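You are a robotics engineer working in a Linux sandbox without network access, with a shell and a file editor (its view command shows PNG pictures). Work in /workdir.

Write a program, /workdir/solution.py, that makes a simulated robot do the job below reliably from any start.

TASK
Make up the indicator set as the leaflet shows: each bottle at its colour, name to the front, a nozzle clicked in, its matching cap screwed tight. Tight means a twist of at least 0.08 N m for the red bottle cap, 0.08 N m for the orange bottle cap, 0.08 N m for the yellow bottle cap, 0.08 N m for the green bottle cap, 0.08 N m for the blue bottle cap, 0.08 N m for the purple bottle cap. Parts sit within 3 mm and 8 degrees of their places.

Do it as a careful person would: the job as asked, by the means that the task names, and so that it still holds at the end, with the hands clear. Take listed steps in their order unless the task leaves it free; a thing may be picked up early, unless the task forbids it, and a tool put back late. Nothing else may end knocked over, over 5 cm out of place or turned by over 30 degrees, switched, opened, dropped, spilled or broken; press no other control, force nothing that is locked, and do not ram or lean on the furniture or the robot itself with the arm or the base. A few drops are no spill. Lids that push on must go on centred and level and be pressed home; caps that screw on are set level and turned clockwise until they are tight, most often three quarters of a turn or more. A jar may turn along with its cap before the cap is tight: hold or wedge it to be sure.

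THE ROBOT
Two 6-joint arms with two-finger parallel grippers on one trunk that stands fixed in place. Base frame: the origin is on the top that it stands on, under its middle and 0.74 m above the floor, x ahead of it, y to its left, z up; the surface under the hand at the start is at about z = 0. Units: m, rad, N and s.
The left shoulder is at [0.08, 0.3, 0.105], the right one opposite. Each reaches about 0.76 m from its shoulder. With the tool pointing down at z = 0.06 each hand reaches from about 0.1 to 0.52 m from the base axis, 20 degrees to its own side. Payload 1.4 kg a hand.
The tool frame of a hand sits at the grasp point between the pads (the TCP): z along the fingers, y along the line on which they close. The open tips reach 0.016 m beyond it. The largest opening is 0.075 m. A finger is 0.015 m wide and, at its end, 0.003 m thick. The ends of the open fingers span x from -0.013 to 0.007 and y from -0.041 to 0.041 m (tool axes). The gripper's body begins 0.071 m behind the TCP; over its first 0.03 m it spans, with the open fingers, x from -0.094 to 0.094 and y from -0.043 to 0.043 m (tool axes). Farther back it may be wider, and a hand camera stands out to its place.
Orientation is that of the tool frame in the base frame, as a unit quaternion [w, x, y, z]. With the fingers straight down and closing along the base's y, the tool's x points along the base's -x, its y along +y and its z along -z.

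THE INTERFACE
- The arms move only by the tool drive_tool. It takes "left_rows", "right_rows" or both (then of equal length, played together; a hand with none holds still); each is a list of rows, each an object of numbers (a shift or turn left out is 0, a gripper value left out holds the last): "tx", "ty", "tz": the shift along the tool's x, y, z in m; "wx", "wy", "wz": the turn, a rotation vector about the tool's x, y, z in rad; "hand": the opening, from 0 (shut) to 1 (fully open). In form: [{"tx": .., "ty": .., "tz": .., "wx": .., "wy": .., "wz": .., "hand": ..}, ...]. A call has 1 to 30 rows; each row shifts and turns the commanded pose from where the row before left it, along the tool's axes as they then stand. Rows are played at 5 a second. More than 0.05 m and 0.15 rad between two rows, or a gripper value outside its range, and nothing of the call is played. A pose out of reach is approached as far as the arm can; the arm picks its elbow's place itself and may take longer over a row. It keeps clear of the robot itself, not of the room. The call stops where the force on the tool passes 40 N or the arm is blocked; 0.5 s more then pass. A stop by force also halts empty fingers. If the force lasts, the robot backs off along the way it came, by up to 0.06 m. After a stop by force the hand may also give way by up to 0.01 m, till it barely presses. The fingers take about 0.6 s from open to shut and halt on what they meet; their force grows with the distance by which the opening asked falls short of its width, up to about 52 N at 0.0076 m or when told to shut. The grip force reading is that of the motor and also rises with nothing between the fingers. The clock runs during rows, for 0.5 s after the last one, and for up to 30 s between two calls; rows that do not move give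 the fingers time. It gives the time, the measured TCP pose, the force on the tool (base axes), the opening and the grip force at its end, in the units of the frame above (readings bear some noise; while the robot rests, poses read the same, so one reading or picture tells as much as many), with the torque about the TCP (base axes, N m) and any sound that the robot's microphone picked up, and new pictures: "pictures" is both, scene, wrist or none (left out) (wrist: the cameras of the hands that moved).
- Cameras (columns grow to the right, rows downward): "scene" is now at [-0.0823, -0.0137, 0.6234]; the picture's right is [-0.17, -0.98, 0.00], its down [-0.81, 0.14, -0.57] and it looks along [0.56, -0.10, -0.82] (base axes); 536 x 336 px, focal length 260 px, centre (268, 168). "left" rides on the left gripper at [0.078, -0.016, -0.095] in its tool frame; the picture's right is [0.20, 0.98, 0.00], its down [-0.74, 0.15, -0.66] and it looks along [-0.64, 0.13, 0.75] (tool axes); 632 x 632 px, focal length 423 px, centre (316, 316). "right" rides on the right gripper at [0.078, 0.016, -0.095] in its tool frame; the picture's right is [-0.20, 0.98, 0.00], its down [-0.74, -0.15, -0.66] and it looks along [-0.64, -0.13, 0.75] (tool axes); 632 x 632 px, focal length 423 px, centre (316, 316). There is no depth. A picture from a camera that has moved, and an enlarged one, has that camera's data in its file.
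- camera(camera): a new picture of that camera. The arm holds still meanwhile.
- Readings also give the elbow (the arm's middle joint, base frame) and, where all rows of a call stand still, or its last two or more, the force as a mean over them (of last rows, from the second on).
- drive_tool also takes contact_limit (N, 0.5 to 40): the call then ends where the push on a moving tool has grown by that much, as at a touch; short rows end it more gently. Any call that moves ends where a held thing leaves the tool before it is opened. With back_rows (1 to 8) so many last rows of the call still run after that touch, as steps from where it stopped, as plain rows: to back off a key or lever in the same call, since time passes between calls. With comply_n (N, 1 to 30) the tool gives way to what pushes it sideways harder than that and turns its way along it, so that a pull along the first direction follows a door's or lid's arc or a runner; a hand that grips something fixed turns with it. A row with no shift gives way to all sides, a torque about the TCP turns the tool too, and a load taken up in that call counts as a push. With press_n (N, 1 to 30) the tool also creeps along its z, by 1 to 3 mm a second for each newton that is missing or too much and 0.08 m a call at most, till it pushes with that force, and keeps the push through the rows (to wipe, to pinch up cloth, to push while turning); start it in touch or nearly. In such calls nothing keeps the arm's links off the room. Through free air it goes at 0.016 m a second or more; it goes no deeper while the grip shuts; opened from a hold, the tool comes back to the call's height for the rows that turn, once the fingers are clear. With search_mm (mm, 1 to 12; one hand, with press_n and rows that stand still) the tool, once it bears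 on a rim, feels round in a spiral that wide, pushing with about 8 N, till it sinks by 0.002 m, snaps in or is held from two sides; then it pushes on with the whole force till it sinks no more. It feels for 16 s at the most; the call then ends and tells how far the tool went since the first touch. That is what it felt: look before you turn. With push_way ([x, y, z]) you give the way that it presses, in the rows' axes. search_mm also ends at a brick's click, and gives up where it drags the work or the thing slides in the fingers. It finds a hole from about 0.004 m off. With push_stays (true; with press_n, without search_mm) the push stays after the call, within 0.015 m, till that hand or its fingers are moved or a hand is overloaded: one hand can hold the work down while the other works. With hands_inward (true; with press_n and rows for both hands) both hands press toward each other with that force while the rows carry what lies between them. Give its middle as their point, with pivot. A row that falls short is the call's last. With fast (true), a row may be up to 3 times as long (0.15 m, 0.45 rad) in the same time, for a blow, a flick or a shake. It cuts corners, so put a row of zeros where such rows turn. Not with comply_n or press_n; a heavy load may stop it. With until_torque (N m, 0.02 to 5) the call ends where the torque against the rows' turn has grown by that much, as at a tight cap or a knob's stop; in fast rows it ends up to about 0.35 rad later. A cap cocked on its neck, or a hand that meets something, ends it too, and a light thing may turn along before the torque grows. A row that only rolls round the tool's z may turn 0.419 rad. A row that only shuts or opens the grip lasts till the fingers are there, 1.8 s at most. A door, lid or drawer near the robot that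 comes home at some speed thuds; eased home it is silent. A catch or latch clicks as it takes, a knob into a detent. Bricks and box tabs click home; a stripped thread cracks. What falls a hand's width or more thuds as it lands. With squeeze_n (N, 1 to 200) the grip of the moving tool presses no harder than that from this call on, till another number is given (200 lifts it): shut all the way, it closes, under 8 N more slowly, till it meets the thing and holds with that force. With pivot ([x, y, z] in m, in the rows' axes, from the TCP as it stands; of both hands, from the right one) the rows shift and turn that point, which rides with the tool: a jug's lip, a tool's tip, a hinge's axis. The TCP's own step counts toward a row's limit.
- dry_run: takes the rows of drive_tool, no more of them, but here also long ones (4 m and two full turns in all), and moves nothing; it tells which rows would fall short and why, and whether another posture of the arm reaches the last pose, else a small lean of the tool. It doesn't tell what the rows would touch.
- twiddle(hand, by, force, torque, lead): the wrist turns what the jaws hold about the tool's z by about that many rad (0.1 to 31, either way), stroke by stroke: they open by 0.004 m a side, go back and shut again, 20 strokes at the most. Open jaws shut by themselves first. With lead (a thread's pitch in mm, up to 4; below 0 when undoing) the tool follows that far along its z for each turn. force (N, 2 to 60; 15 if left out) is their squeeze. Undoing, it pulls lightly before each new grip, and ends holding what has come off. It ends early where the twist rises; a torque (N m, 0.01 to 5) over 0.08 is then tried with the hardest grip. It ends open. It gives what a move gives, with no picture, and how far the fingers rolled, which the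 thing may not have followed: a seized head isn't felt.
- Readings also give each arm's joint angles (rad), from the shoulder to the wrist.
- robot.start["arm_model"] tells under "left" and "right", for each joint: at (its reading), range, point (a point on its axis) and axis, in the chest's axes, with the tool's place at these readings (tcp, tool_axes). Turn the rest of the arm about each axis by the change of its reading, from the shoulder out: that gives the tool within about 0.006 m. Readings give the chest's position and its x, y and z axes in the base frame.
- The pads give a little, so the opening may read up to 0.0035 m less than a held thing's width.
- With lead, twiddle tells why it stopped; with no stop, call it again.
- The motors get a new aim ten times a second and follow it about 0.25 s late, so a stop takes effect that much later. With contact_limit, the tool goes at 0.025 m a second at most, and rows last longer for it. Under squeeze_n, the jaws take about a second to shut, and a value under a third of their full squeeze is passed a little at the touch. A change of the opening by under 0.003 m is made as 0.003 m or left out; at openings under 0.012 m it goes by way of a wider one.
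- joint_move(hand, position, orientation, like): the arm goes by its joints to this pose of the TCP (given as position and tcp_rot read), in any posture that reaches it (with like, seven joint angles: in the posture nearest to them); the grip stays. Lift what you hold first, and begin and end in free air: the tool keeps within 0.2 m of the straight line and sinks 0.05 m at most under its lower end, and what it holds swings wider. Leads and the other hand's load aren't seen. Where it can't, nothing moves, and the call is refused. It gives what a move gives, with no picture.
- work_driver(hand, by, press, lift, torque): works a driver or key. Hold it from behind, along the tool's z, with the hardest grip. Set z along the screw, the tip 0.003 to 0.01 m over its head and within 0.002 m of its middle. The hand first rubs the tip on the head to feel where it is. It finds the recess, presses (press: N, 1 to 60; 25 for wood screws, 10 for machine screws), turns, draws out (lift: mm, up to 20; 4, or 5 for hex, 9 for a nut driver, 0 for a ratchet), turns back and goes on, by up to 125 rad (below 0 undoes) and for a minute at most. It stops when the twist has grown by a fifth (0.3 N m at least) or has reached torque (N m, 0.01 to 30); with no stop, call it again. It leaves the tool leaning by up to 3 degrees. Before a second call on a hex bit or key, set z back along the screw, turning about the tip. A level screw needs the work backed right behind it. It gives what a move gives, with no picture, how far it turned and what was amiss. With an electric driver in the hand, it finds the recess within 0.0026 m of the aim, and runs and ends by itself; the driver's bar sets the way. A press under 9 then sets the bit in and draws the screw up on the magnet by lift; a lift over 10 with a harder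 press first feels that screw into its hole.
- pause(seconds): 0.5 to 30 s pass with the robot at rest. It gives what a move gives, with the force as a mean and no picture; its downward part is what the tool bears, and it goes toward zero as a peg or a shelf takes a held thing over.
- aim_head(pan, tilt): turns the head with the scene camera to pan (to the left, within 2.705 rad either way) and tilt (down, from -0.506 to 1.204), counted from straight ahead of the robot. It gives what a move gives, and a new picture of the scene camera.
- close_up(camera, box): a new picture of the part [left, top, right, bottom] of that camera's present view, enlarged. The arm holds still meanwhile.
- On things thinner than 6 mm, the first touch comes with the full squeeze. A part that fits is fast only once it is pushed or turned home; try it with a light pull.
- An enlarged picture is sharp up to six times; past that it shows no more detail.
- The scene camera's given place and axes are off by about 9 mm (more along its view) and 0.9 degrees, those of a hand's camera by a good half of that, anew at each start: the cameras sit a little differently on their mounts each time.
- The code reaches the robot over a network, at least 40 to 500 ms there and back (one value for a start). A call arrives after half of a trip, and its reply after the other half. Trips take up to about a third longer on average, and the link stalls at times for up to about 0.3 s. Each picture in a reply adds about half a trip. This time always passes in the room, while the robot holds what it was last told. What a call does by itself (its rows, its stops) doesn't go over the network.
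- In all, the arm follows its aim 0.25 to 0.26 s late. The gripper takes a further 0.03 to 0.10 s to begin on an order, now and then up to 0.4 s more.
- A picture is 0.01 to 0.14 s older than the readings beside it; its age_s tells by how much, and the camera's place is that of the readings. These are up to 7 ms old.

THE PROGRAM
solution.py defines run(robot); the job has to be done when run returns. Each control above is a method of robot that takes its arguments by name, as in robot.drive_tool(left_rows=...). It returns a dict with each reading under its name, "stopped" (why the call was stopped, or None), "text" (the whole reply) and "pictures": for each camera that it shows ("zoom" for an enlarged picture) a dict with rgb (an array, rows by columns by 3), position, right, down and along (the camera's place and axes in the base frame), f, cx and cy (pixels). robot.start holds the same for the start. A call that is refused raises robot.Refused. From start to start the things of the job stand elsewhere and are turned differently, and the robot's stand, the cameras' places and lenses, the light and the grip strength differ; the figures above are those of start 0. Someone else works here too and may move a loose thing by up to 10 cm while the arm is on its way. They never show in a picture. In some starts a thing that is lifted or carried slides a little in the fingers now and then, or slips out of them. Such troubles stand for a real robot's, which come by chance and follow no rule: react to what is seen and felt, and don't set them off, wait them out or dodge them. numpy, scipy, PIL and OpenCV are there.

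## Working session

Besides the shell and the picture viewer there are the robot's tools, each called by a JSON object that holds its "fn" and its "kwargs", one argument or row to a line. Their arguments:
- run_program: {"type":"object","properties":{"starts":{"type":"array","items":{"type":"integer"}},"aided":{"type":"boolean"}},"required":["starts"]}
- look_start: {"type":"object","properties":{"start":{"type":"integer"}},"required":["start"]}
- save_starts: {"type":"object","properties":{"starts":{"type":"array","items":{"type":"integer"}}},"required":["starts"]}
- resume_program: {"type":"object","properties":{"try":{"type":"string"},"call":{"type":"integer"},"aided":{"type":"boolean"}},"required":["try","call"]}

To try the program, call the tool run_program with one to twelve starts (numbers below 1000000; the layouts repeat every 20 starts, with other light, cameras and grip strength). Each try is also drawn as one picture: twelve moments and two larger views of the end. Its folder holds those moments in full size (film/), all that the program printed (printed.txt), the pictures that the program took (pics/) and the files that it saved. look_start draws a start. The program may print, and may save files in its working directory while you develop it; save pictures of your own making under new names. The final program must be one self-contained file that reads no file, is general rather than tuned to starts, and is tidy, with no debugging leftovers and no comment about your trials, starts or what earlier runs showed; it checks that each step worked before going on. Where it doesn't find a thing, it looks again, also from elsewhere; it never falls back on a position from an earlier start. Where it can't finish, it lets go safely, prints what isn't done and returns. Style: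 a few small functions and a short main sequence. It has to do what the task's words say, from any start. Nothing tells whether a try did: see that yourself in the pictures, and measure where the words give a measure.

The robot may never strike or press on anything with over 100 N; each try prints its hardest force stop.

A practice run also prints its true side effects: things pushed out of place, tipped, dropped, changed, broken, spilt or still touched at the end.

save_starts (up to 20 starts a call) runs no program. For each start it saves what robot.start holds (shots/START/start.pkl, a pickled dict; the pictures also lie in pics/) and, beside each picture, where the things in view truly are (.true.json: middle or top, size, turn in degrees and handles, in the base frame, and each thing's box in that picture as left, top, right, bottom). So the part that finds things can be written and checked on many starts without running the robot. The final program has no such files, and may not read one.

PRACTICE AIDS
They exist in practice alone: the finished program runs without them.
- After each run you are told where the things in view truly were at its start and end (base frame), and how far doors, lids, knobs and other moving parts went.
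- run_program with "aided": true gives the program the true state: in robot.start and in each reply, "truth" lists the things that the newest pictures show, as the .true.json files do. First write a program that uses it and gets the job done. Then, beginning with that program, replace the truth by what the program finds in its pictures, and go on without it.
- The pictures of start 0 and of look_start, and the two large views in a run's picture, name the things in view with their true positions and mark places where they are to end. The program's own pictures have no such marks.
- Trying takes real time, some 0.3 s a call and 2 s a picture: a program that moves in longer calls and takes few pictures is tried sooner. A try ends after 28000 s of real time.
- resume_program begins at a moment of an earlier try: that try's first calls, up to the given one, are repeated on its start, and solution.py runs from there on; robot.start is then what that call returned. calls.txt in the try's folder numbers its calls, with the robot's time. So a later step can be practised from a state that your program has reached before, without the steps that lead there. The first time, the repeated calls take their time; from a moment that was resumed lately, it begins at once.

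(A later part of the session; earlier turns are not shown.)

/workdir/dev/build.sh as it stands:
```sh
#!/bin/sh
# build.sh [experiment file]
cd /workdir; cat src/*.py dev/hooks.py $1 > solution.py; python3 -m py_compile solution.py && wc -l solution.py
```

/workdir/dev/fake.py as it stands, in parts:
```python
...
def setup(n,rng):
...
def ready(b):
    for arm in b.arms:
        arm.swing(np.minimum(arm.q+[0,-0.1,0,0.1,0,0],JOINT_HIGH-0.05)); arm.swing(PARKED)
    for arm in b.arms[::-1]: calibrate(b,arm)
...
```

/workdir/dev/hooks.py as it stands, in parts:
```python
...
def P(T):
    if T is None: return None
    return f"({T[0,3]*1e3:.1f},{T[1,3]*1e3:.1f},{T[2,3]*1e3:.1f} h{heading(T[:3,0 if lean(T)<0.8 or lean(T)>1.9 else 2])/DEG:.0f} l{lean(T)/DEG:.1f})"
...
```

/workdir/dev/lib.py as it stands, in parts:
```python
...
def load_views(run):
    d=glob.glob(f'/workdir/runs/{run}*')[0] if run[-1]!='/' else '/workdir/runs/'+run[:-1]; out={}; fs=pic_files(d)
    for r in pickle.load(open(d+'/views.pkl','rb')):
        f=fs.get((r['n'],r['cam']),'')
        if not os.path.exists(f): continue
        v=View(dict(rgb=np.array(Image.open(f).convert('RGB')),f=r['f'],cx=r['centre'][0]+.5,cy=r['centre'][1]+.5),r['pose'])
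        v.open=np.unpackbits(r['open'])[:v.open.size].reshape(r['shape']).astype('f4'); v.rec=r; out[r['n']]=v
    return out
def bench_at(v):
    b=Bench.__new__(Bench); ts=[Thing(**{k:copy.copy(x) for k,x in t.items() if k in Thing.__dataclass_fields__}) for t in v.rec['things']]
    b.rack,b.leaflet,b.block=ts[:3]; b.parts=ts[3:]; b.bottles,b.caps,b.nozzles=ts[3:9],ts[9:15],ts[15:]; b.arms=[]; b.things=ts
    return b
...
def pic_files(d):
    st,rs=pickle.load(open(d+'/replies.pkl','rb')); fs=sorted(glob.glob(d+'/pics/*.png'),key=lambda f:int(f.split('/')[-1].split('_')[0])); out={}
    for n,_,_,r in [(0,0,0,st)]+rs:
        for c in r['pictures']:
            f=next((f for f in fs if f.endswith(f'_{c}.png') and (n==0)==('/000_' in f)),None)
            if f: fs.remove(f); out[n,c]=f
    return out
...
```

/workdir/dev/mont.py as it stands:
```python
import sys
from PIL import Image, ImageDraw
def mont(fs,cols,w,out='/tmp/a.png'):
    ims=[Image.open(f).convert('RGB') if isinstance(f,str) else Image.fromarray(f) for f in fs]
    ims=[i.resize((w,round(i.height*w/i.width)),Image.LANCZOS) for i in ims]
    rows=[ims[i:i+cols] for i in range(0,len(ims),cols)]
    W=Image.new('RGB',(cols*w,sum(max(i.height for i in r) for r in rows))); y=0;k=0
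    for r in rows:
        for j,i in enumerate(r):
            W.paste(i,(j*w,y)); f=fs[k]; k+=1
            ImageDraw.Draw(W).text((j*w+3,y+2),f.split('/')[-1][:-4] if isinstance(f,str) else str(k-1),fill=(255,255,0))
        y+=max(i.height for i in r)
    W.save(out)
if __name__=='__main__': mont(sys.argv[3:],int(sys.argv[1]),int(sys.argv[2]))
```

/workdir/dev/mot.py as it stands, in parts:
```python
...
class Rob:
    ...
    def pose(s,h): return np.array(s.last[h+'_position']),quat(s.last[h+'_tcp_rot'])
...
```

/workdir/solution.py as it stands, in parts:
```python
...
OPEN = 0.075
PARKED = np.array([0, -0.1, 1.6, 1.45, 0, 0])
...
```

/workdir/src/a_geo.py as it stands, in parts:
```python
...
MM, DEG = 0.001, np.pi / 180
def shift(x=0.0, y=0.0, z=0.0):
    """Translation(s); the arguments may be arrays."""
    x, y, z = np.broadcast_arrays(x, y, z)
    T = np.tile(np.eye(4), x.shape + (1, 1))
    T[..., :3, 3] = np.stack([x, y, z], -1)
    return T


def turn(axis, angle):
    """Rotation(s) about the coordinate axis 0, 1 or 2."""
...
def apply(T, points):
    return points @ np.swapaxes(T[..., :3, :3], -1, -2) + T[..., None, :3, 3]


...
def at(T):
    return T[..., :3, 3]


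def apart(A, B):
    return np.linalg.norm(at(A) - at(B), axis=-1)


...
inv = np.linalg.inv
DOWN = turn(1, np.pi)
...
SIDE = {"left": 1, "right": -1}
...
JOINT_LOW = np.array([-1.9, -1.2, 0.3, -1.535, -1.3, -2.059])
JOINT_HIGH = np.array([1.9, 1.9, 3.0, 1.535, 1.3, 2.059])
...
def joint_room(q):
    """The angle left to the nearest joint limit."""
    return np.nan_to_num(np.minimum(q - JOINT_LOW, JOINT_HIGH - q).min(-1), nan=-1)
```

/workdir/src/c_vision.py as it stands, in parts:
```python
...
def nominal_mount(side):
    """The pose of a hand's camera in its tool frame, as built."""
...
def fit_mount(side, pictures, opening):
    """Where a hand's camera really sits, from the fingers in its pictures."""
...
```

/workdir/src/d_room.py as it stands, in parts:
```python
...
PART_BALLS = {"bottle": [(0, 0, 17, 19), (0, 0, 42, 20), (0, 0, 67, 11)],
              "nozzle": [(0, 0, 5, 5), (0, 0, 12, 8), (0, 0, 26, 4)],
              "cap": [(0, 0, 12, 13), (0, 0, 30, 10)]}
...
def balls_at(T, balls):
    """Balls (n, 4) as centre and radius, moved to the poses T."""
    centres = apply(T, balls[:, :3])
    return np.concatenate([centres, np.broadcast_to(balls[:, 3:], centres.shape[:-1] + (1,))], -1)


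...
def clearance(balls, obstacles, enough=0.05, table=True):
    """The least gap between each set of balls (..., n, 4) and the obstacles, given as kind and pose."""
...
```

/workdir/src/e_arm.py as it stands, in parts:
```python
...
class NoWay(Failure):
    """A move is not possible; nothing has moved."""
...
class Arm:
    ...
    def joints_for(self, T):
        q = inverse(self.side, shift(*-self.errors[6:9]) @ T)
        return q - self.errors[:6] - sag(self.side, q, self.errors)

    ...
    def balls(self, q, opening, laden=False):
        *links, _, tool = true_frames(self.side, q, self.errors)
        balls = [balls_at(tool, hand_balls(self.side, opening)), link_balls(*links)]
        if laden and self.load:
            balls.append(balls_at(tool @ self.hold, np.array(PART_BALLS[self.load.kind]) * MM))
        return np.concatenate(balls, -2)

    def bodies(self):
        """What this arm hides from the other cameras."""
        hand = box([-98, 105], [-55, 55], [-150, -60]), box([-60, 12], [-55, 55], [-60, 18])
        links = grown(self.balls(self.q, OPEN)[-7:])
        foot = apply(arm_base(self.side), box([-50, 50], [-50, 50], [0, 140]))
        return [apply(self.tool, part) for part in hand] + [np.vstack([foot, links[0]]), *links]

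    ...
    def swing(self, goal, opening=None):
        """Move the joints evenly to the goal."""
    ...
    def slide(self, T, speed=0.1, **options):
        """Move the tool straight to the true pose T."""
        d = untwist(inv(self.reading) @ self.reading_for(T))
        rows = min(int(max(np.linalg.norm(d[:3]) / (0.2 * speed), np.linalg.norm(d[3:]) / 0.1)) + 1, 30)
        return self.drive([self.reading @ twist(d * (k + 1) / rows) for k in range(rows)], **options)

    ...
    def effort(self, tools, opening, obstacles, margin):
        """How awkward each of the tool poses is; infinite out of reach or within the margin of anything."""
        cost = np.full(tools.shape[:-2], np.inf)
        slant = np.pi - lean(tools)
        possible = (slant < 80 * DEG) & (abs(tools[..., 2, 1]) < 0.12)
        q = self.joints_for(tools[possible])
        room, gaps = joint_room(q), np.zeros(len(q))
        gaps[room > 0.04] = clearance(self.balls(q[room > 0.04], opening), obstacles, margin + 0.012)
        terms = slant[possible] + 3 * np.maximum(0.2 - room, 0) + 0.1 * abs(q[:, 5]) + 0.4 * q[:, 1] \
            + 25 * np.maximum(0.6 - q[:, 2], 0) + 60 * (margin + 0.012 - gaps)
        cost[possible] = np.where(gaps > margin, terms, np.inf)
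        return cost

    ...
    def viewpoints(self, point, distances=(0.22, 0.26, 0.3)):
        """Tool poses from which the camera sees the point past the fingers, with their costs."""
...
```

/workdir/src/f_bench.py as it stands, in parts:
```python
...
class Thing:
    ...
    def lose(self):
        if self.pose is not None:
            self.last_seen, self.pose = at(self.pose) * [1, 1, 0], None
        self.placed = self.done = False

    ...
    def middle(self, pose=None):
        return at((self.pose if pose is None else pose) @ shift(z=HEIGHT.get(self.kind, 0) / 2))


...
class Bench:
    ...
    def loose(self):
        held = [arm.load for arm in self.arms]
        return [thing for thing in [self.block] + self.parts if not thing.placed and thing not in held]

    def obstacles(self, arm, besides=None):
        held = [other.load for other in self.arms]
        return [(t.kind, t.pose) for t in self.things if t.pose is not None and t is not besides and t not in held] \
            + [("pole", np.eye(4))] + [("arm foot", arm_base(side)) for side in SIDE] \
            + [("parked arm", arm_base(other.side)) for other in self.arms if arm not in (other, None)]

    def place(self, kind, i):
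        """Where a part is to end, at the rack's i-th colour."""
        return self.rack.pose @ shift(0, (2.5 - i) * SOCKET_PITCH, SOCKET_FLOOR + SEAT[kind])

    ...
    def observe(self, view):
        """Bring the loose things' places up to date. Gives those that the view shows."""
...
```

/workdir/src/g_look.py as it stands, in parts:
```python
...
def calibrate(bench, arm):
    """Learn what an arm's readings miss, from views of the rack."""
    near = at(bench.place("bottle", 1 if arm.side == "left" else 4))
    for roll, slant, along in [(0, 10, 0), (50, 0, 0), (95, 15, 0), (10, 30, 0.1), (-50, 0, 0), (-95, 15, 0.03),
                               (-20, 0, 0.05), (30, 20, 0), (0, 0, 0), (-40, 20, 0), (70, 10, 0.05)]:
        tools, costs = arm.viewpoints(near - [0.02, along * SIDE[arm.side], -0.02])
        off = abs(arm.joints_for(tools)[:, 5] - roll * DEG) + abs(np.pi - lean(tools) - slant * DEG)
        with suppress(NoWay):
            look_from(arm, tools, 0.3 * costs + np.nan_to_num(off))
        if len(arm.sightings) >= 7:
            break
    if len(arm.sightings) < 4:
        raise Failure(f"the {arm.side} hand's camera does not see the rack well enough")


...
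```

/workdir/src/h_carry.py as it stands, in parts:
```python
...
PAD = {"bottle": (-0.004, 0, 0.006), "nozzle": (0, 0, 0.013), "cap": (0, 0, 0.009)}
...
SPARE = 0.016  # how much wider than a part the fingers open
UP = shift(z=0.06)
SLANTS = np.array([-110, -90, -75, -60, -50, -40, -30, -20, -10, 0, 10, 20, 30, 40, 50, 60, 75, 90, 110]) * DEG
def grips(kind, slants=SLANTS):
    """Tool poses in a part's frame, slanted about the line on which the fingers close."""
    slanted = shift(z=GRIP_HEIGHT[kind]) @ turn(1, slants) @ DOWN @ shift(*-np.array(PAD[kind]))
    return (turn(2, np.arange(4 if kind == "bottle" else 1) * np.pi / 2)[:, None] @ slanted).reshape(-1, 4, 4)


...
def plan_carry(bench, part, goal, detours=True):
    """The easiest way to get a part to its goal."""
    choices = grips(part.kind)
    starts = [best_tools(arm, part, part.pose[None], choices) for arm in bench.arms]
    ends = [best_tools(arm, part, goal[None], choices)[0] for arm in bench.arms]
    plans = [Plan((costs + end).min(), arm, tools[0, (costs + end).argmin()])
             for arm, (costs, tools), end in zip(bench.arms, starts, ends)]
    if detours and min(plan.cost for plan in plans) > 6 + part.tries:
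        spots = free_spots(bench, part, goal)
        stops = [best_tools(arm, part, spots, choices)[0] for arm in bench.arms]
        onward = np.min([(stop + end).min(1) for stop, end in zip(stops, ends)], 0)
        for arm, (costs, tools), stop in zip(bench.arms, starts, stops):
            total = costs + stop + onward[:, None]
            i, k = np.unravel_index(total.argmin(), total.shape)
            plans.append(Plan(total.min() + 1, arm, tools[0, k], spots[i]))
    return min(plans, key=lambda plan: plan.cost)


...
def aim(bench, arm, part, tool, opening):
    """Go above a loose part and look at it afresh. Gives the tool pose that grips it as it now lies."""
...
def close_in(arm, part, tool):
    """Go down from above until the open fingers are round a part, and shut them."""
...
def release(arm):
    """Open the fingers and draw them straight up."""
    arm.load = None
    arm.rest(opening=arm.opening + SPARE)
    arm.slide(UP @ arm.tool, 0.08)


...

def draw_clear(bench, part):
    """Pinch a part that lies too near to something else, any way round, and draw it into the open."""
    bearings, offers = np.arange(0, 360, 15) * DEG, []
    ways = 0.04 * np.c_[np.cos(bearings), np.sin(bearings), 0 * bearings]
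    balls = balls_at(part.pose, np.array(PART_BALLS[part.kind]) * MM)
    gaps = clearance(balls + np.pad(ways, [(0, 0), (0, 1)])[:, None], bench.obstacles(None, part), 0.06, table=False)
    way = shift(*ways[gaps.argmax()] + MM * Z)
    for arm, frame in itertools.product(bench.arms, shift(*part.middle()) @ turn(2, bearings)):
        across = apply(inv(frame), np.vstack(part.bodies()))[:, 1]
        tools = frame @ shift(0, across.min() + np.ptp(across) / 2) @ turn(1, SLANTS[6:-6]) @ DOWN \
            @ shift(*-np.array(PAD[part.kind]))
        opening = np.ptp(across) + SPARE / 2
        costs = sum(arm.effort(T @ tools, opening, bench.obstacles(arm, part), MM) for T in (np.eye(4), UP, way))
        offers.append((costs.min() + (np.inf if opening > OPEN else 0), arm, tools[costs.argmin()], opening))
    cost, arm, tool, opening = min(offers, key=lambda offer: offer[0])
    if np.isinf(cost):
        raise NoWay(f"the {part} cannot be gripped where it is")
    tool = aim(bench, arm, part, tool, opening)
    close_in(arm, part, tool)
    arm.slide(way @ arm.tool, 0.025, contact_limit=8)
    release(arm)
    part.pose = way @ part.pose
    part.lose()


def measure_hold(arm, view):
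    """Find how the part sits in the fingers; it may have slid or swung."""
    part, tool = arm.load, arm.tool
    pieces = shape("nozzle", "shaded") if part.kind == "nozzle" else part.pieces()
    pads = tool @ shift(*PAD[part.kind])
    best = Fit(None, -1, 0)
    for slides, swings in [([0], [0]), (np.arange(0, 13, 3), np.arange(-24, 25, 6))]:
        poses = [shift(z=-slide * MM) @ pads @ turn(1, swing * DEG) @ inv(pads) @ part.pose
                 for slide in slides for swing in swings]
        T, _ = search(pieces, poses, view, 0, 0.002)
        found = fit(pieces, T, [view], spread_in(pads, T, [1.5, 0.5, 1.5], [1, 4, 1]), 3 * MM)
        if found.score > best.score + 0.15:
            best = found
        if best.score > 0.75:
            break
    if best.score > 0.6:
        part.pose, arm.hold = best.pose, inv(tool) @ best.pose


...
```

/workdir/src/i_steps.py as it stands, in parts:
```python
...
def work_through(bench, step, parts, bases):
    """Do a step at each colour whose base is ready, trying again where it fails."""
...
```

```bash
cd /workdir && cat > /tmp/t.py <<'E'
__name__='x'
exec(open('/workdir/dev/fake.py').read())
fk,b=setup(10,np.random.default_rng(0)); cap=b.caps[2]
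cap.pose=shift(b.rack.pose[0,3]-0.0625,cap.pose[1,3]); print(P(cap.pose))
for full in (0,1):
  for i in range(6):
    for p in (b.bottles[i],b.nozzles[i]): p.pose=b.place(p.kind,i) if full else None
  for arm in b.arms:
    obs=b.obstacles(arm,cap)
    for h in (0,0.007):
     for s in (-40,-30,-20,-10,0,10,20,30,40):
      row=''
      for a in range(0,360,15):
        T=cap.pose@shift(z=h)@turn(2,a*DEG)@grips('cap',np.array([s*DEG]))[0]; q=arm.joints_for(T)
        if joint_room(q)<0.04: row+=' J'+(str(np.minimum(q-JOINT_LOW,JOINT_HIGH-q).argmin()) if np.isfinite(q).all() else '-')+' '; continue
        g=[clearance(arm.balls(q,0.041)[None],[o])[0] for o in obs]; k=np.argmin(g)
        row+=f" {obs[k][0][0]}{g[k]*1e3:<2.0f}"[:4] if g[k]<0.0025 else ' OK '
      if 'J' not in row or row.count('J')<24: print(full,arm.side[0],h,f'{s:3d}',row)
E
python3 /tmp/t.py
```

```text
(163.9,-237.0,0.0 h0 l0.0)
0 l 0 -40  J-  J-  J-  J-  J-  J-  J-  J-  J-  J-  J-  J-  J-  J-  p-3 p-2 p-1 p-1 p-1 p-1 p-1 p-2 p-3 p-4
0 l 0 -30  J-  J-  J-  J-  J-  J-  J-  J-  J-  J-  J-  J-  J-  J-  J-  p-3 p-3 p-2 p-2 p-2 p-3 p-3 p-4 J2 
0 l 0 -20  J-  J-  J-  J-  J-  J-  J-  J-  J-  J-  J-  J-  J-  J-  J-  J-  J-  p-4 p-4 p-4 p-4 J2  J-  J- 
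0 l 0  20  J-  J-  J2  J5  J5  J5  J5  J5  J5  J5  J5  p-3 J-  J-  J-  J-  J-  J-  J-  J-  J-  J-  J-  J- 
0 l 0  30  J-  J-  p-3 p-3 J5  J5  J5  J5  J5  J5  J5  p-4 J-  J-  J-  J-  J-  J-  J-  J-  J-  J-  J-  J- 
0 l 0  40  J-  J-  p-3 p-3 J5  J5  J5  J5  J5  J5  J5  p-4 J-  J-  J-  J-  J-  J-  J-  J-  J-  J-  J-  J- 
0 l 0.007 -40  J-  J-  J-  J-  J-  J-  J-  J-  J-  J-  J-  J-  J-  J-  J-  p-2 p-1 p-1 p-1 p-1 p-1 p-2 p-3 p-4
0 l 0.007 -30  J-  J-  J-  J-  J-  J-  J-  J-  J-  J-  J-  J-  J-  J-  J-  p-3 p-3 p-2 p-2 p-2 p-3 p-3 p-4 J- 
0 l 0.007 -20  J-  J-  J-  J-  J-  J-  J-  J-  J-  J-  J-  J-  J-  J-  J-  J-  J-  p-4 p-4 p-4 p-4 J-  J-  J- 
0 l 0.007  20  J-  J-  J-  J5  J5  J5  J5  J5  J5  J5  J5  p-3 J-  J-  J-  J-  J-  J-  J-  J-  J-  J-  J-  J- 
0 l 0.007  30  J-  J-  p-3 p-3 J5  J5  J5  J5  J5  J5  J5  p-4 J-  J-  J-  J-  J-  J-  J-  J-  J-  J-  J-  J- 
0 l 0.007  40  J-  J-  p-3 p-3 J5  J5  J5  J5  J5  J5  J5  p-4 J-  J-  J-  J-  J-  J-  J-  J-  J-  J-  J-  J- 
0 r 0 -40  a-1 J1  J1  J1  a-3 a-1 r-2 J5  J5  J5  J5  J5  J5  J5  J5  J5  J5  J5  J5  J5  J5  J5  r-1 a-1
0 r 0 -30  a-1 a-3 a-3 a-3 a-3 a-7 r-2 r-2 r-2 J5  J5  J5  J5  J5  J5  J5  J5  J5  J5  J5  J5  r-2 r-1 a-5
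0 r 0 -20  a-8 a-3 a-3 a-3 a-3 a-9 r-2 r-2 r-2 r-2 J5  J5  J5  J5  J5  J5  J5  J5  J5  r-2 r-2 r-2 r-2 r-2
0 r 0 -10  a-4 a-3 a-3 a-3 a-3 a-1 r-2 r-2 r-2 r-2 r-2 J5  J5  J5  J5  J5  J5  J5  J5  r-2 r-2 r-2 r-2 r-2
0 r 0   0  r-1 a-2 a-3 a-3 a-3 a-1 r-2 r-2 r-2 r-2 r-2 a-1 J5  J5  J5  J5  J5  J5  r-2 r-2 r-2 r-2 r-2 r-2
0 r 0  10  r-2 a-9 a-2 a-2 a-2 a-1 r-2 r-2 r-2 r-2 r-2 a-1 J5  J5  J5  J5  J5  a-1 r-2 r-2 r-2 r-2 r-2 r-2
0 r 0  20  r-3 r-3 r-3 r-3 a-3 r-3 r-3 r-3 r-2 r-2 r-2 a-1 a-2 J1  J5  J5  a-3 a-1 r-3 r-3 r-3 r-3 r-3 r-3
0 r 0  30  r-3 r-3 r-3 r-3 r-3 r-3 r-3 r-3 r-2 r-2 r-1 a-1 J0  J0  J0  a-4 a-3 a-1 r-3 r-3 r-3 r-3 r-3 r-3
0 r 0  40  r-6 r-6 r-6 r-6 r-6 r-6 r-6 r-6 r-2 r-2 r-1 J0  J0  J0  J0  J2  a-3 a-1 r-6 r-6 r-6 r-6 r-6 r-6
0 r 0.007 -40  a-1 J1  J1  J1  a-3 a-1 r-2 J5  J5  J5  J5  J5  J5  J5  J5  J5  J5  J5  J5  J5  J5  J5  r-1 a-1
0 r 0.007 -30  a-1 a-3 a-3 a-3 a-3 a-7 r-1 r-1 r-1 J5  J5  J5  J5  J5  J5  J5  J5  J5  J5  J5  J5  r-1 r-1 a-5
0 r 0.007 -20  a-8 a-3 a-3 a-3 a-3 a-9 r-1 r-1 r-1 r-1 J5  J5  J5  J5  J5  J5  J5  J5  J5  r-1 r-1 r-1 r-1 r0 
0 r 0.007 -10  a-4 a-3 a-3 a-3 a-3 a-1 r-1 r-1 r-1 r-1 r-1 J5  J5  J5  J5  J5  J5  J5  J5  r-1 r-1 r-1 r-1 r1 
0 r 0.007   0  a-1 a-2 a-3 a-3 a-3 a-1 r-1 r-1 r-1 r-1 r-1 a-1 J5  J5  J5  J5  J5  J5  r-1 r-1 r-1 r-1 r-1 r1 
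0 r 0.007  10  r-1 a-9 a-2 a-2 a-2 a-1 r-1 r-1 r-1 r-1 r-1 a-1 J5  J5  J5  J5  J5  a-1 r-1 r-1 r-1 r-1 r-1 r-1
0 r 0.007  20  r-2 r-2 r-2 r-2 r-2 r-2 r-2 r-2 r-1 r-1 r-1 a-1 a-2 J1  J5  J5  a-3 a-1 r-2 r-2 r-2 r-2 r-2 r-2
0 r 0.007  30  r-2 r-2 r-2 r-2 r-2 r-2 r-2 r-2 r-2 r-1 r-1 a-1 J0  J0  J0  a-4 a-3 a-1 r-2 r-2 r-2 r-2 r-2 r-2
0 r 0.007  40  r-3 r-3 r-3 r-3 r-3 r-3 r-3 r-3 r-2 r-1 r-1 J0  J0  J0  J0  J2  a-3 a-1 r-3 r-3 r-3 r-3 r-3 r-3
1 l 0 -40  J-  J-  J-  J-  J-  J-  J-  J-  J-  J-  J-  J-  J-  J-  p-3 b-2 n-2 p-1 p-1 p-1 p-1 p-2 p-3 p-4
1 l 0 -30  J-  J-  J-  J-  J-  J-  J-  J-  J-  J-  J-  J-  J-  J-  J-  p-3 p-3 p-2 p-2 p-2 p-3 p-3 p-4 J2 
1 l 0 -20  J-  J-  J-  J-  J-  J-  J-  J-  J-  J-  J-  J-  J-  J-  J-  J-  J-  p-4 p-4 p-4 p-4 J2  J-  J- 
1 l 0  20  J-  J-  J2  J5  J5  J5  J5  J5  J5  J5  J5  p-3 J-  J-  J-  J-  J-  J-  J-  J-  J-  J-  J-  J- 
1 l 0  30  J-  J-  p-3 p-3 J5  J5  J5  J5  J5  J5  J5  p-4 J-  J-  J-  J-  J-  J-  J-  J-  J-  J-  J-  J- 
1 l 0  40  J-  J-  p-3 p-3 J5  J5  J5  J5  J5  J5  J5  p-4 J-  J-  J-  J-  J-  J-  J-  J-  J-  J-  J-  J- 
1 l 0.007 -40  J-  J-  J-  J-  J-  J-  J-  J-  J-  J-  J-  J-  J-  J-  J-  b-2 n-2 p-1 p-1 p-1 p-1 p-2 p-3 p-4
1 l 0.007 -30  J-  J-  J-  J-  J-  J-  J-  J-  J-  J-  J-  J-  J-  J-  J-  p-3 p-3 p-2 p-2 p-2 p-3 p-3 p-4 J- 
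1 l 0.007 -20  J-  J-  J-  J-  J-  J-  J-  J-  J-  J-  J-  J-  J-  J-  J-  J-  J-  p-4 p-4 p-4 p-4 J-  J-  J- 
1 l 0.007  20  J-  J-  J-  J5  J5  J5  J5  J5  J5  J5  J5  p-3 J-  J-  J-  J-  J-  J-  J-  J-  J-  J-  J-  J- 
1 l 0.007  30  J-  J-  p-3 p-3 J5  J5  J5  J5  J5  J5  J5  p-4 J-  J-  J-  J-  J-  J-  J-  J-  J-  J-  J-  J- 
1 l 0.007  40  J-  J-  p-3 p-3 J5  J5  J5  J5  J5  J5  J5  p-4 J-  J-  J-  J-  J-  J-  J-  J-  J-  J-  J-  J- 
1 r 0 -40  a-1 J1  J1  J1  a-3 a-1 r-2 J5  J5  J5  J5  J5  J5  J5  J5  J5  J5  J5  J5  J5  J5  J5  r-1 a-1
1 r 0 -30  a-1 a-3 a-3 a-3 a-3 a-7 r-2 b-4 n-1 J5  J5  J5  J5  J5  J5  J5  J5  J5  J5  J5  J5  r-2 r-1 a-5
1 r 0 -20  a-8 a-3 a-3 a-3 a-3 a-9 r-2 n-2 n-8 r-2 J5  J5  J5  J5  J5  J5  J5  J5  J5  r-2 r-2 r-2 r-2 r-2
1 r 0 -10  a-4 a-3 a-3 a-3 a-3 a-1 r-2 r-2 r-2 r-2 r-2 J5  J5  J5  J5  J5  J5  J5  J5  r-2 r-2 n-2 r-2 n-3
1 r 0   0  n-9 a-2 a-3 a-3 a-3 a-1 r-2 r-2 r-2 r-2 r-2 a-1 J5  J5  J5  J5  J5  J5  r-2 r-2 n-1 n-1 n-4 n-7
1 r 0  10  n-1 b-1 a-2 a-2 a-2 n-1 r-2 r-2 r-2 r-2 r-2 a-1 J5  J5  J5  J5  J5  a-1 r-2 b-4 b-1 n-1 n-1 n-1
1 r 0  20  b-1 n-1 n-1 b-1 b-1 b-1 r-3 r-3 r-2 r-2 r-2 a-1 a-2 J1  J5  J5  a-3 a-1 r-3 b-9 n-1 n-1 b-1 n-1
1 r 0  30  n-1 n-1 n-1 n-2 n-3 b-1 b-4 r-3 r-2 r-2 r-1 a-1 J0  J0  J0  a-4 a-3 a-1 r-3 b-7 b-1 n-1 n-1 n-1
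1 r 0  40  n-1 n-1 b-1 n-2 n-3 b-1 r-6 r-6 r-2 r-2 r-1 J0  J0  J0  J0  J2  a-3 a-1 r-6 b-9 n-1 n-1 n-1 n-1
1 r 0.007 -40  a-1 J1  J1  J1  a-3 a-1 r-2 J5  J5  J5  J5  J5  J5  J5  J5  J5  J5  J5  J5  J5  J5  J5  r-1 a-1
1 r 0.007 -30  a-1 a-3 a-3 a-3 a-3 a-7 r-1 r-1 n-1 J5  J5  J5  J5  J5  J5  J5  J5  J5  J5  J5  J5  r-1 r-1 a-5
1 r 0.007 -20  a-8 a-3 a-3 a-3 a-3 a-9 r-1 n-2 n-8 n-2 J5  J5  J5  J5  J5  J5  J5  J5  J5  r-1 r-1 r-1 r-1 r0 
1 r 0.007 -10  a-4 a-3 a-3 a-3 a-3 a-1 r-1 r-1 r-1 r-1 r-1 J5  J5  J5  J5  J5  J5  J5  J5  r-1 r-1 r-1 r-1 r1 
1 r 0.007   0  n-5 a-2 a-3 a-3 a-3 a-1 r-1 r-1 r-1 r-1 r-1 a-1 J5  J5  J5  J5  J5  J5  r-1 r-1 n-8 n-7 r-1 n-3
1 r 0.007  10  n-1 b-1 a-2 a-2 a-2 a-1 r-1 r-1 r-1 r-1 r-1 a-1 J5  J5  J5  J5  J5  a-1 r-1 r-1 b-1 n-1 n-1 n-1
1 r 0.007  20  b-1 n-1 n-1 n-1 n-1 n-1 r-2 r-2 r-1 r-1 r-1 a-1 a-2 J1  J5  J5  a-3 a-1 r-2 b-5 n-1 n-1 b-1 n-1
1 r 0.007  30  n-1 n-1 n-1 b-1 n-2 b-1 b-3 r-2 r-2 r-1 r-1 a-1 J0  J0  J0  a-4 a-3 a-1 r-2 b-6 b-1 n-1 n-1 n-1
1 r 0.007  40  n-1 n-1 n-1 n-2 n-3 b-1 b-6 r-3 r-2 r-1 r-1 J0  J0  J0  J0  J2  a-3 a-1 r-3 b-9 b-1 n-1 b-1 n-1
```

```bash
cd /workdir && python3 - <<'E'
s=open('src/h_carry.py').read()
a=s.index('def draw_clear'); b=s.index('def measure_hold')
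s=s[:a]+'''def draw_clear(bench, part):
    """Pinch a part that lies too near to something else, any way round, and draw it into the open."""
    corners, bearings, offers = np.vstack(part.bodies()), np.arange(0, 360, 15) * DEG, []
    ways = shift(0.04 * np.cos(bearings), 0.04 * np.sin(bearings), MM)
    balls = np.array(PART_BALLS[part.kind]) * MM
    gaps = clearance(balls_at(ways @ part.pose, balls), bench.obstacles(None, part), 0.06, table=False)
    ways, gaps = ways[np.argsort(-gaps)[:6]], np.sort(gaps)[::-1][:6]
    heights = np.array([0, max(corners[:, 2].max() - 0.007 - part.middle()[2], 0)])
    for arm, frame in itertools.product(bench.arms, shift(*part.middle()) @ turn(2, bearings)):
        across = apply(inv(frame), corners)[:, 1]
        opening, obstacles = np.ptp(across) + SPARE / 2, bench.obstacles(arm, part)
        pinches = frame @ shift(0, across.min() + np.ptp(across) / 2, heights)
        tools = (pinches[:, None] @ turn(1, SLANTS[6:-6]) @ DOWN @ shift(*-np.array(PAD[part.kind]))).reshape(-1, 4, 4)
        costs = arm.effort(np.array([np.eye(4), UP, *ways])[:, None] @ tools, opening, obstacles, MM)
        costs = costs[0] + costs[1] + costs[2:] - 100 * gaps[:, None] + RANDOM.uniform(0, 0.4 * part.tries)
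        way, tool = np.unravel_index(costs.argmin(), costs.shape)
        offers.append((costs.min() if opening < OPEN else np.inf, arm, tools[tool], opening, ways[way]))
    cost, arm, tool, opening, way = min(offers, key=lambda offer: offer[0])
    if np.isinf(cost):
        raise NoWay(f"the {part} cannot be gripped where it is")
    close_in(arm, part, aim(bench, arm, part, tool, opening))
    arm.slide(way @ arm.tool, 0.025, contact_limit=8)
    release(arm)
    part.pose = way @ part.pose
    part.lose()


'''+s[b:]
open('src/h_carry.py','w').write(s)
s=open('dev/fake.py').read()
s=s.replace("    nz=[]\n","    nz=[]; th=[{**t,'centre':[0.1639,-0.237,0.02]} if n==10 and t['name']=='yellow bottle cap' else t for t in th]\n")
open('dev/fake.py','w').write(s)
E
(timeout 550 python3 dev/fake.py 0 1 2 3 4 5 6 7 8 9 > /tmp/f1.txt 2>&1 & timeout 550 python3 dev/fake.py 10 11 12 13 14 15 16 17 18 19 > /tmp/f2.txt 2>&1; wait); cat /tmp/f1.txt /tmp/f2.txt | uniq -c | grep -E "Trouble|draw|UNDONE|Error|^ *1 (0|3) " | cut -c1-330
```

```text
      1 0 | rL0>0+ oL0>0+ yL20>20+ gL0>0+ gR0>0+ bL40>40+ bR0>0+ pR10>10+ | nR0>0 nR0>0 nR0>0 nR0>0 nR0>0 nR0>0 | rR0>0/R27s10 oR0>0/R31s0 yR20>20/R31s0 gR0>0- gR30>60/R31s0 bR0>0/R26s0 pR30>60/R24s0 t 999 calls 484 cpu 12 
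      1 2 | rL20>20+ oL0>0+ yL10>10+ gL10>10+ bL20>20+ pL0>0+ pR0>0+ | nL0>0 nL10>10 nR0>0 nR0>0 nR0>0 draw nR15>75 | rR0>0- rR30>60/L31s0 oR10>10/L24s10 yR0>0/R25s10 gR0>0/R31s0 bR0>0/R31s0 pR0>0/R31s0 t 999 calls 486 cpu 9 
      1 3 | rL0>0+ oL0>0+ yL10>10+ gL20>20+ bL20>20+ bR0>0+ pR30>30+ | nR10>10 nR0>0 nR0>0 nR0>0 nR0>0 nR30>60 | rR10>10/L25s10 oR40>50/R24s10 yR0>0/R31s0 gR10>10/R31s0 bR40>50/R31s0 pR0>0/R31s0 t 973 calls 470 cpu 7 
      1 Trouble at purple: the purple bottle cannot be taken to its place as it is held.
      1 5 | rL0>0+ oL0>0+ yL0>0+ gL0>0+ bL10>10+ pL30>30+ pL40>40+ | nL10>10 nL10>10 nR10>10 nR10>10 nR10>10 draw nR40>50 | rR30>30/L31s0 oR15>15- oR30>60/L31s0 yR10>10/L23s10 gR0>0/R25s10 bR0>0/R31s0 pR30>60/R31s0 t 1013 calls 493 cpu 8 
      3 Trouble at green: the green bottle cannot be taken to its place as it is held.
      1 10 | rL10>10+ oL0>0+ yL10>10+ gL20>20+ bL0>0+ bR0>0+ pL0>0+ pR0>0+ | nR10>10 nR0>0 nR0>0 nR0>0 draw nL0>0- nR40>50 nR0>0- nR30>60 | rR0>0/L31s0 oR10>10/R27s10 draw yR0>0/R31s0 gR40>50/R31s0 bR0>0- bR30>60/R31s0 pR0>0/R25s0 t 1101 calls 527 cpu 14 
      1 Trouble at green: the green bottle cannot be taken to its place as it is held.
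      1 19 | rL0>0+ oL0>0+ yL0>0+ gL10>10+ bL20>20+ pL0>0+ pR0>0+ | nL0>0 nR10>10 nR0>0 nR0>0 nL40>50 draw nR15>75 | rR10>10/L31s0 oR0>0- oR30>60/L27s10 yR15>15- yR30>60/R31s0 gR0>0/R31s0 bR0>0/R31s0 pR0>0/R31s0 t 1032 calls 498 cpu 8 
```

```bash
cd /workdir && cat > /tmp/t.py <<'E'
__name__='x'
exec(open('/workdir/dev/fake.py').read())
_b=bring
def bring(arm,goal):
    try: return _b(arm,goal)
    except NoWay:
        for T in (goal@inv(arm.hold),UP@goal@inv(arm.hold)):
            q=arm.joints_for(T); obs=arm.bench.obstacles(arm,arm.load); g=[clearance(arm.balls(q,0.048)[None],[o])[0] for o in obs]
            print((q/DEG).round(1),joint_room(q),obs[np.argmin(g)][0],min(g))
        raise
for n in (5,19):
    fk,b=setup(n,np.random.default_rng(n)); ready(b); work_through(b,rack_bottle,b.bottles,[b.rack]*6)
E
python3 /tmp/t.py; grep -E "plan|FAIL" /tmp/fake.txt | cut -c1-220 | head -20
```

```text
[-70.   47.7  52.3  67.  -28.1 -66.6] 0.3650951461545664 bottle 0.010518102626531543
[-70.   53.8  27.1  86.2 -28.1 -66.6] 0.03108341926768743 parked arm 0.012137349393384737
Trouble at purple: the purple bottle cannot be taken to its place as it is held.
[  33   56.8     0]    plan red bottle (453.0,331.0,0.0 h18 l0.0) [1. 0. 0. 0.] left cost 0.82 (449.2,329.8,49.0 h-162 l180.0) spot None cpu 0.0
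[  46   79.8     1]    plan orange bottle (194.0,173.0,0.0 h27 l0.0) [1. 0. 0. 0.] left cost 0.42 (192.2,176.6,49.0 h117 l180.0) spot None cpu 0.0
[  59  101.6     1]    plan yellow bottle (303.0,449.0,0.0 h14 l0.0) [1. 0. 0. 0.] left cost 0.79 (299.1,448.0,49.0 h-166 l180.0) spot None cpu 0.0
[  72  126.6     1]    plan green bottle (216.0,347.0,0.0 h41 l0.0) [1. 0. 0. 0.] left cost 0.81 (213.0,344.4,49.0 h-139 l180.0) spot None cpu 0.0
[  85  151.2     1]    plan blue bottle (376.0,157.0,0.0 h5 l0.0) [1. 0. 0. 0.] left cost 1.73 (375.6,162.0,48.2 h95 l170.0) spot None cpu 0.0
[  98  174.8     2]    plan purple bottle (418.0,236.0,0.0 h24 l0.0) [1. 0. 0. 0.] left cost 5.11 (412.1,233.4,46.2 h-156 l150.0) spot None cpu 0.0
[ 103  185.6     2]     FAIL bring the purple bottle cannot be taken to its place as it is held
[ 103  185.6     2]    FAIL set_in the purple bottle cannot be taken to its place as it is held
[ 103  185.6     2]   FAIL rack_bottle the purple bottle cannot be taken to its place as it is held
[ 112  200.6     2]    plan purple bottle (370.0,180.0,0.0 h-30 l0.0) [1. 0. 0. 0.] left cost 3.46 (364.0,183.5,45.0 h150 l140.0) spot None cpu 0.0
[ 158   58.4     2]    plan red bottle (322.0,255.0,0.0 h27 l0.0) [1. 0. 0. 0.] left cost 0.35 (318.4,253.2,49.0 h-153 l180.0) spot None cpu 0.0
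[ 171   81.0     2]    plan orange bottle (212.0,170.0,0.0 h-84 l0.0) [1. 0. 0. 0.] left cost 0.51 (211.6,174.0,49.0 h96 l180.0) spot None cpu 0.0
[ 184  104.8     2]    plan yellow bottle (452.0,304.0,0.0 h14 l0.0) [1. 0. 0. 0.] left cost 1.31 (451.0,307.9,49.0 h104 l180.0) spot None cpu 0.0
[ 197  128.8     3]    plan green bottle (375.0,328.0,0.0 h-5 l0.0) [1. 0. 0. 0.] left cost 1.51 (375.4,333.0,48.2 h85 l170.0) spot None cpu 0.0
[ 210  153.4     3]    plan blue bottle (285.0,153.0,0.0 h-39 l0.0) [1. 0. 0. 0.] left cost 2.28 (288.7,157.5,47.3 h51 l160.0) spot None cpu 0.0
[ 223  177.0     3]    plan purple bottle (213.0,229.0,0.0 h117 l0.0) [1. 0. 0. 0.] left cost 1.50 (211.2,232.6,49.0 h117 l180.0) spot (130.0,30.0,0.0 h90 l0.0) cpu 0.3
[ 235  198.8     3]    plan purple bottle (130.0,30.0,0.0 h90 l0.0) [1. 0. 0. 0.] right cost 0.42 (130.0,26.0,49.0 h-90 l180.0) spot None cpu 0.0
```

```bash
cd /workdir && python3 - <<'E'
def sub(f,a,b,n=1):
    s=open(f).read(); assert s.count(a)>=1,(f,a); open(f,'w').write(s.replace(a,b) if n==0 else s.replace(a,b,n))
sub('src/e_arm.py','''        gaps[room > 0.04] = clearance(self.balls(q[room > 0.04], opening), obstacles, margin + 0.012)
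''','''        reserve = min(margin, 0.008)
        reached = (room > 0.02 + 6 * reserve) & (q[:, 2] > JOINT_LOW[2] + 35 * reserve)
        gaps[reached] = clearance(self.balls(q[reached], opening), obstacles, margin + 0.012)
''')
sub('src/e_arm.py','+ 25 * np.maximum(0.6 - q[:, 2], 0)','+ 3 * np.maximum(0.9 - q[:, 2], 0)')
sub('src/h_carry.py','> 6 + part.tries:','> 3:')
E
(timeout 550 python3 dev/fake.py 0 1 2 3 4 5 6 7 8 9 > /tmp/f1.txt 2>&1 & timeout 550 python3 dev/fake.py 10 11 12 13 14 15 16 17 18 19 > /tmp/f2.txt 2>&1; wait); cat /tmp/f1.txt /tmp/f2.txt | uniq -c | grep -E "Trouble|UNDONE|Error|^ *1 (0|5|16|18) " | cut -c1-330; sh dev/build.sh
```

```text
      1 0 | rL0>0+ oL10>10+ yL20>20+ gL0>0+ gR0>0+ bL40>40+ bR0>0+ pR10>10+ | nR10>10 nR0>0 nR0>0 nR0>0 nR0>0 nR10>10 | rR0>0/R24s10 oR0>0/R31s0 yR20>20/R31s0 gR0>0- gR30>60/R26s0 bR0>0/R21s10 pR30>60/R20s10 t 1007 calls 494 cpu 9 
      1 5 | rL10>10+ oL0>0+ yL0>0+ gL10>10+ bL10>10+ pL0>0+ pR0>0+ | nL10>10 nL10>10 nR10>10 nR10>10 nR20>20 draw nR40>50 | rR30>30/L31s0 oR15>15- oR30>60/L25s10 yR10>10/L22s20 gR0>0/R23s10 bR0>0/R31s0 pR30>60/R31s0 t 1019 calls 497 cpu 9 
1662 solution.py
```

```bash
cut -c1-300 /tmp/f2.txt | tail -12
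```

```text
14 | rL10>10+ oL0>0+ yL0>0+ gL10>10+ bL20>20+ pL0>0+ pR0>0+ | nL10>10 nL10>10 nR10>10 nR0>0 nR0>0 nR15>75 | rR20>20/L25s10 oR10>10/L22s10 yR0>0/R23s10 gR30>60/R25s10 bR0>0/R31s0 pR0>0/R31s0 t 969 calls 480 cpu 7 
15 | rL10>10+ oL0>0+ yL0>0+ gL10>10+ bL20>20+ pL0>0+ pR0>0+ | nL0>0 nL10>10 nR10>10 nR10>10 nR10>10 nL15>75 | rR20>20- rR30>60/L31s0 oR20>20/L25s10 yR10>10/L21s10 gR0>0- gR30>60/R23s10 bR0>0/R26s10 pR0>0/R31s0 t 1013 calls 503 cpu 8 
Traceback (most recent call last):
  File "/workdir/dev/fake.py", line 68, in <module>
    L('=== start',n); ready(b); t1=fk.t
                      ~~~~~^^^
  File "/workdir/dev/fake.py", line 64, in ready
    for arm in b.arms[::-1]: calibrate(b,arm)
                             ~~~~~~~~~^^^^^^^
  File "/workdir/src/g_look.py", line 127, in calibrate
    raise Failure(f"the {arm.side} hand's camera does not see the rack well enough")
Failure: the right hand's camera does not see the rack well enough
```

```bash
cd /workdir && cat > /tmp/t.py <<'E'
__name__='x'
exec(open('/workdir/dev/fake.py').read())
for n in range(20):
    fk,b=setup(n,np.random.default_rng(n)); 
    for arm in b.arms:
        arm.swing(np.minimum(arm.q+[0,-0.1,0,0.1,0,0],JOINT_HIGH-0.05)); arm.swing(PARKED)
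    print(n,P(b.rack.pose),P(b.leaflet.pose),[[int(np.isfinite(arm.viewpoints(at(b.place('bottle',i))-[0.02,0,-0.02])[1]).sum()) for i in range(6)] for arm in b.arms])
E
python3 /tmp/t.py
```

```text
0 (228.5,-162.2,0.0 h-0 l0.0) (439.2,-197.3,0.9 h-4 l26.0) [[7, 6, 4, 3, 0, 0], [12, 26, 13, 2, 0, 0]]
1 (280.2,-63.1,0.0 h0 l0.0) (488.5,-29.2,0.8 h-4 l26.0) [[32, 14, 11, 6, 4, 2], [6, 11, 14, 32, 29, 11]]
2 (277.6,-60.9,0.0 h-1 l0.0) (459.6,-64.3,0.5 h-4 l26.0) [[32, 14, 11, 6, 4, 2], [6, 11, 14, 33, 27, 9]]
3 (277.8,-109.5,0.0 h-0 l0.0) (486.8,-243.8,-0.3 h4 l26.0) [[16, 11, 6, 4, 2, 0], [11, 14, 30, 29, 10, 2]]
4 (279.9,-63.2,0.0 h0 l0.0) (473.5,-139.6,0.6 h0 l26.0) [[32, 14, 11, 6, 4, 2], [6, 11, 14, 32, 29, 11]]
5 (278.6,-10.7,0.0 h-1 l0.0) (498.2,63.2,0.8 h-8 l26.0) [[30, 29, 14, 11, 6, 4], [4, 6, 12, 17, 30, 26]]
6 (278.8,-62.6,0.0 h0 l0.0) (480.7,-25.2,0.7 h8 l26.0) [[31, 14, 11, 6, 4, 2], [6, 11, 14, 33, 29, 11]]
7 (279.0,-62.6,0.0 h0 l0.0) (512.2,8.8,0.2 h1 l26.0) [[31, 14, 11, 6, 4, 2], [6, 11, 14, 33, 29, 11]]
8 (279.4,-61.6,0.0 h1 l0.0) (499.6,-153.6,0.4 h-2 l26.0) [[31, 14, 11, 6, 4, 2], [6, 11, 14, 33, 29, 11]]
9 (277.1,-113.2,0.0 h-0 l0.0) (509.2,-159.8,0.5 h-1 l26.0) [[13, 11, 6, 4, 2, 0], [11, 14, 31, 28, 10, 2]]
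10 (226.4,-112.6,0.0 h-0 l0.0) (452.2,9.4,0.4 h-4 l26.0) [[14, 10, 6, 4, 3, 0], [10, 14, 26, 8, 1, 0]]
11 (227.9,-11.3,0.0 h-1 l0.0) (429.7,-3.9,0.4 h-2 l26.0) [[13, 26, 12, 10, 6, 3], [4, 6, 10, 23, 24, 3]]
12 (227.2,-61.5,0.0 h-0 l0.0) (463.0,-168.1,-0.3 h-1 l26.0) [[24, 14, 10, 6, 3, 1], [6, 10, 17, 25, 6, 0]]
13 (279.4,-62.6,0.0 h-0 l0.0) (513.9,-71.0,0.0 h1 l26.0) [[32, 14, 11, 6, 4, 2], [6, 11, 14, 33, 29, 11]]
14 (279.1,-61.8,0.0 h-0 l0.0) (497.6,-40.0,0.4 h8 l26.0) [[32, 14, 11, 6, 4, 2], [6, 11, 14, 33, 29, 9]]
15 (280.2,-11.1,0.0 h0 l0.0) (467.7,55.3,-0.4 h-8 l26.0) [[30, 27, 14, 11, 5, 4], [4, 6, 11, 17, 30, 28]]
16 (177.7,-115.4,0.0 h1 l0.0) (359.5,-187.6,-0.1 h3 l26.0) [[7, 6, 5, 3, 0, 0], [6, 9, 14, 0, 0, 0]]
17 (229.9,-110.3,0.0 h-0 l0.0) (437.9,-107.6,0.1 h-2 l26.0) [[17, 10, 6, 4, 3, 0], [10, 13, 26, 10, 1, 0]]
18 (228.7,38.4,0.0 h1 l0.0) (459.7,117.0,0.7 h5 l26.0) [[2, 15, 26, 11, 9, 5], [3, 5, 8, 10, 24, 23]]
19 (228.5,-61.1,0.0 h-0 l0.0) (427.3,-167.7,0.0 h6 l26.0) [[25, 14, 10, 6, 3, 2], [6, 10, 18, 25, 7, 0]]
```

```bash
cd /workdir && python3 - <<'E'
def sub(f,a,b,n=1):
    s=open(f).read(); assert s.count(a)>=1,(f,a); open(f,'w').write(s.replace(a,b) if n==0 else s.replace(a,b,n))
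sub('src/g_look.py','''    near = at(bench.place("bottle", 1 if arm.side == "left" else 4))
''','''    near = min((at(bench.place("bottle", i)) for i in range(1, 5)), key=lambda p: abs(p[1] - 0.08 * SIDE[arm.side]))
''')
E
(timeout 550 python3 dev/fake.py 0 10 18 > /tmp/f1.txt 2>&1 & timeout 550 python3 dev/fake.py 16 17 19 > /tmp/f2.txt 2>&1; wait); cat /tmp/f1.txt /tmp/f2.txt | uniq -c | cut -c1-330; sh dev/build.sh
```

```text
      1 0 | rL0>0+ oL10>10+ yL20>20+ gL0>0+ gR0>0+ bL40>40+ bR0>0+ pR10>10+ | nR10>10 nR0>0 nR0>0 nR0>0 nR0>0 nR10>10 | rR0>0/R24s10 oR0>0/R31s0 yR20>20/R31s0 gR0>0- gR30>60/R26s0 bR0>0/R21s10 pR30>60/R20s10 t 1010 calls 495 cpu 9 
      1 10 | rL10>10+ oL0>0+ yL10>10+ gL20>20+ bL0>0+ bR0>0+ pL0>0+ pR0>0+ | nR10>10 nR0>0 nR0>0 nR0>0 draw nL0>0- nR40>50 nR0>0- nR30>60 | rR10>10/L25s10 oR10>10/R25s10 draw yR0>0/R31s0 gR40>50/R31s0 bR0>0- bR30>60/R24s0 pR0>0/R21s10 t 1108 calls 538 cpu 11 
      1 18 | rL0>0+ oL10>10+ yL0>0+ gL0>0+ bL0>0+ pL10>10+ | nL0>0 nL0>0 nL0>0 nL10>10 nR10>10 nR15>75 | rR0>0+ rL0>0/L28s0 oR20>20/L31s0 yR0>0- yR40>50/L31s0 gR0>0/L23s10 bR0>0/R26s10 pR0>0/R31s0 t 983 calls 479 cpu 10 
      1 16 | rL10>10+ oL0>0+ yL0>0+ gL10>10+ gR0>0+ bL10>10+ bR30>30+ pR10>10+ | nR10>10 nR0>0 nR0>0 nR0>0 nR10>10 nR10>10 | rR0>0/L24s0 oR0>0/R23s0 yR0>0/R31s0 gR0>0- gR40>50/R25s0 bR40>50/R18s10 pR10>10/R12s10 t 1035 calls 520 cpu 18 
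      1 17 | rL0>0+ oL0>0+ yL10>10+ gL10>10+ bL0>0+ bR0>0+ pL0>0+ pR0>0+ | nR10>10 nR0>0 nR0>0 nR0>0 nR0>0 nL0>0- nR40>50 | rR15>15- rR30>60/L25s10 oR0>0/R25s10 yR15>15- yR30>60/R31s0 gR0>0/R31s0 bR30>60/R26s0 pR0>0/R21s10 t 1070 calls 523 cpu 12 
      1 19 | rL0>0+ oL0>0+ yL0>0+ gL10>10+ bL20>20+ pL0>0+ pR0>0+ | nL0>0 nR10>10 nR0>0 nR0>0 nL40>50 draw nR0>0- nR30>60 | rR20>20/L31s0 oR0>0- oR30>60/L25s10 yR15>15- yR30>60/R25s10 gR0>0/R31s0 bR0>0/R31s0 pR0>0/R23s10 t 1062 calls 521 cpu 10 
1662 solution.py
```

```bash
cd /workdir && cat > /tmp/t.py <<'E'
exec(open('/workdir/dev/lib.py').read())
vs=load_views('007')
for n,v in vs.items():
    if v.rec['cam'] in SIDE and n>60 and not v.rec['load']:
        b=bench_at(v); before={t:t.pose for t in b.loose()}; t0=time.time()
        seen=b.observe(v)
        print(n,v.rec['cam'],'%.1fs'%(time.time()-t0),'; '.join(f"{t} {'NEW' if before[t] is None else '%.1f'%(apart(before[t],t.pose)*1e3)}" for t in seen),'LOST',[str(t) for t in before if t.pose is None and before[t] is not None])
d='/workdir/runs/007_start5'; st,rs=pickle.load(open(d+'/replies.pkl','rb')); fs=pic_files(d)
for side,n in (('left',3),('right',6)):
    ps=[{**st['pictures'][side],'rgb':np.array(Image.open(fs[0,side]).convert('RGB'))},{**rs[n-1][3]['pictures'][side],'rgb':np.array(Image.open(fs[n,side]).convert('RGB'))}]
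    f=fit_mount(side,ps,0.0749); print(side,(at(f.pose)-at(nominal_mount(side)))*1e3,f.score)
E
python3 /tmp/t.py
```

```text
63 right 2.0s orange cap NEW; green cap NEW LOST []
65 right 1.9s block 0.0; orange cap 0.0; nozzle 3.3; nozzle 1.3; nozzle 3.8; nozzle 3.9 LOST []
67 right 1.7s block 2.9; orange cap 0.0; nozzle 0.9; nozzle 3.3; nozzle 1.3; nozzle 2.4; nozzle 2.0 LOST []
69 right 1.9s orange bottle 0.0; green bottle 0.0; blue bottle 0.0; purple bottle 0.0; nozzle 0.0; nozzle 2.6 LOST ['nozzle']
71 right 2.5s block 0.0; green cap 0.0; purple cap 3.5; nozzle 0.0; nozzle 1.2; nozzle 0.0 LOST []
73 right 2.0s block 0.0; orange cap 2.1; nozzle 3.4; nozzle 2.2; nozzle 183.9 LOST []
75 right 2.0s block 0.0; blue bottle 0.0; yellow cap 4.9; purple cap 0.0; nozzle 0.0; nozzle 0.0; nozzle 0.0; nozzle 3.4 LOST []
77 right 1.7s red cap 5.7; orange cap 0.0; green cap 1.8; purple cap 1.4; blue cap NEW LOST []
80 left 1.3s red bottle 5.1 LOST []
101 left 1.1s blue bottle 1.9; nozzle 1.7 LOST []
103 left 0.9s orange bottle 0.1; blue bottle 0.0; yellow cap 0.0; blue cap 0.0 LOST []
122 left 1.1s block 0.0; nozzle 0.0; nozzle 1.5; nozzle 1.2 LOST ['purple cap']
130 left 0.7s yellow bottle 2.1 LOST []
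154 left 0.7s blue bottle 0.0; purple bottle 0.0; nozzle 1.8; nozzle 2.4; nozzle 1.0; block 43.3 LOST []
156 left 0.5s green bottle 6.0; blue bottle 0.0; purple bottle 0.0 LOST []
left [-0.3275 -2.4371 -3.049 ] 0.9404761904761905
right [-11.0449  -8.9374  11.6667] 1.0
```

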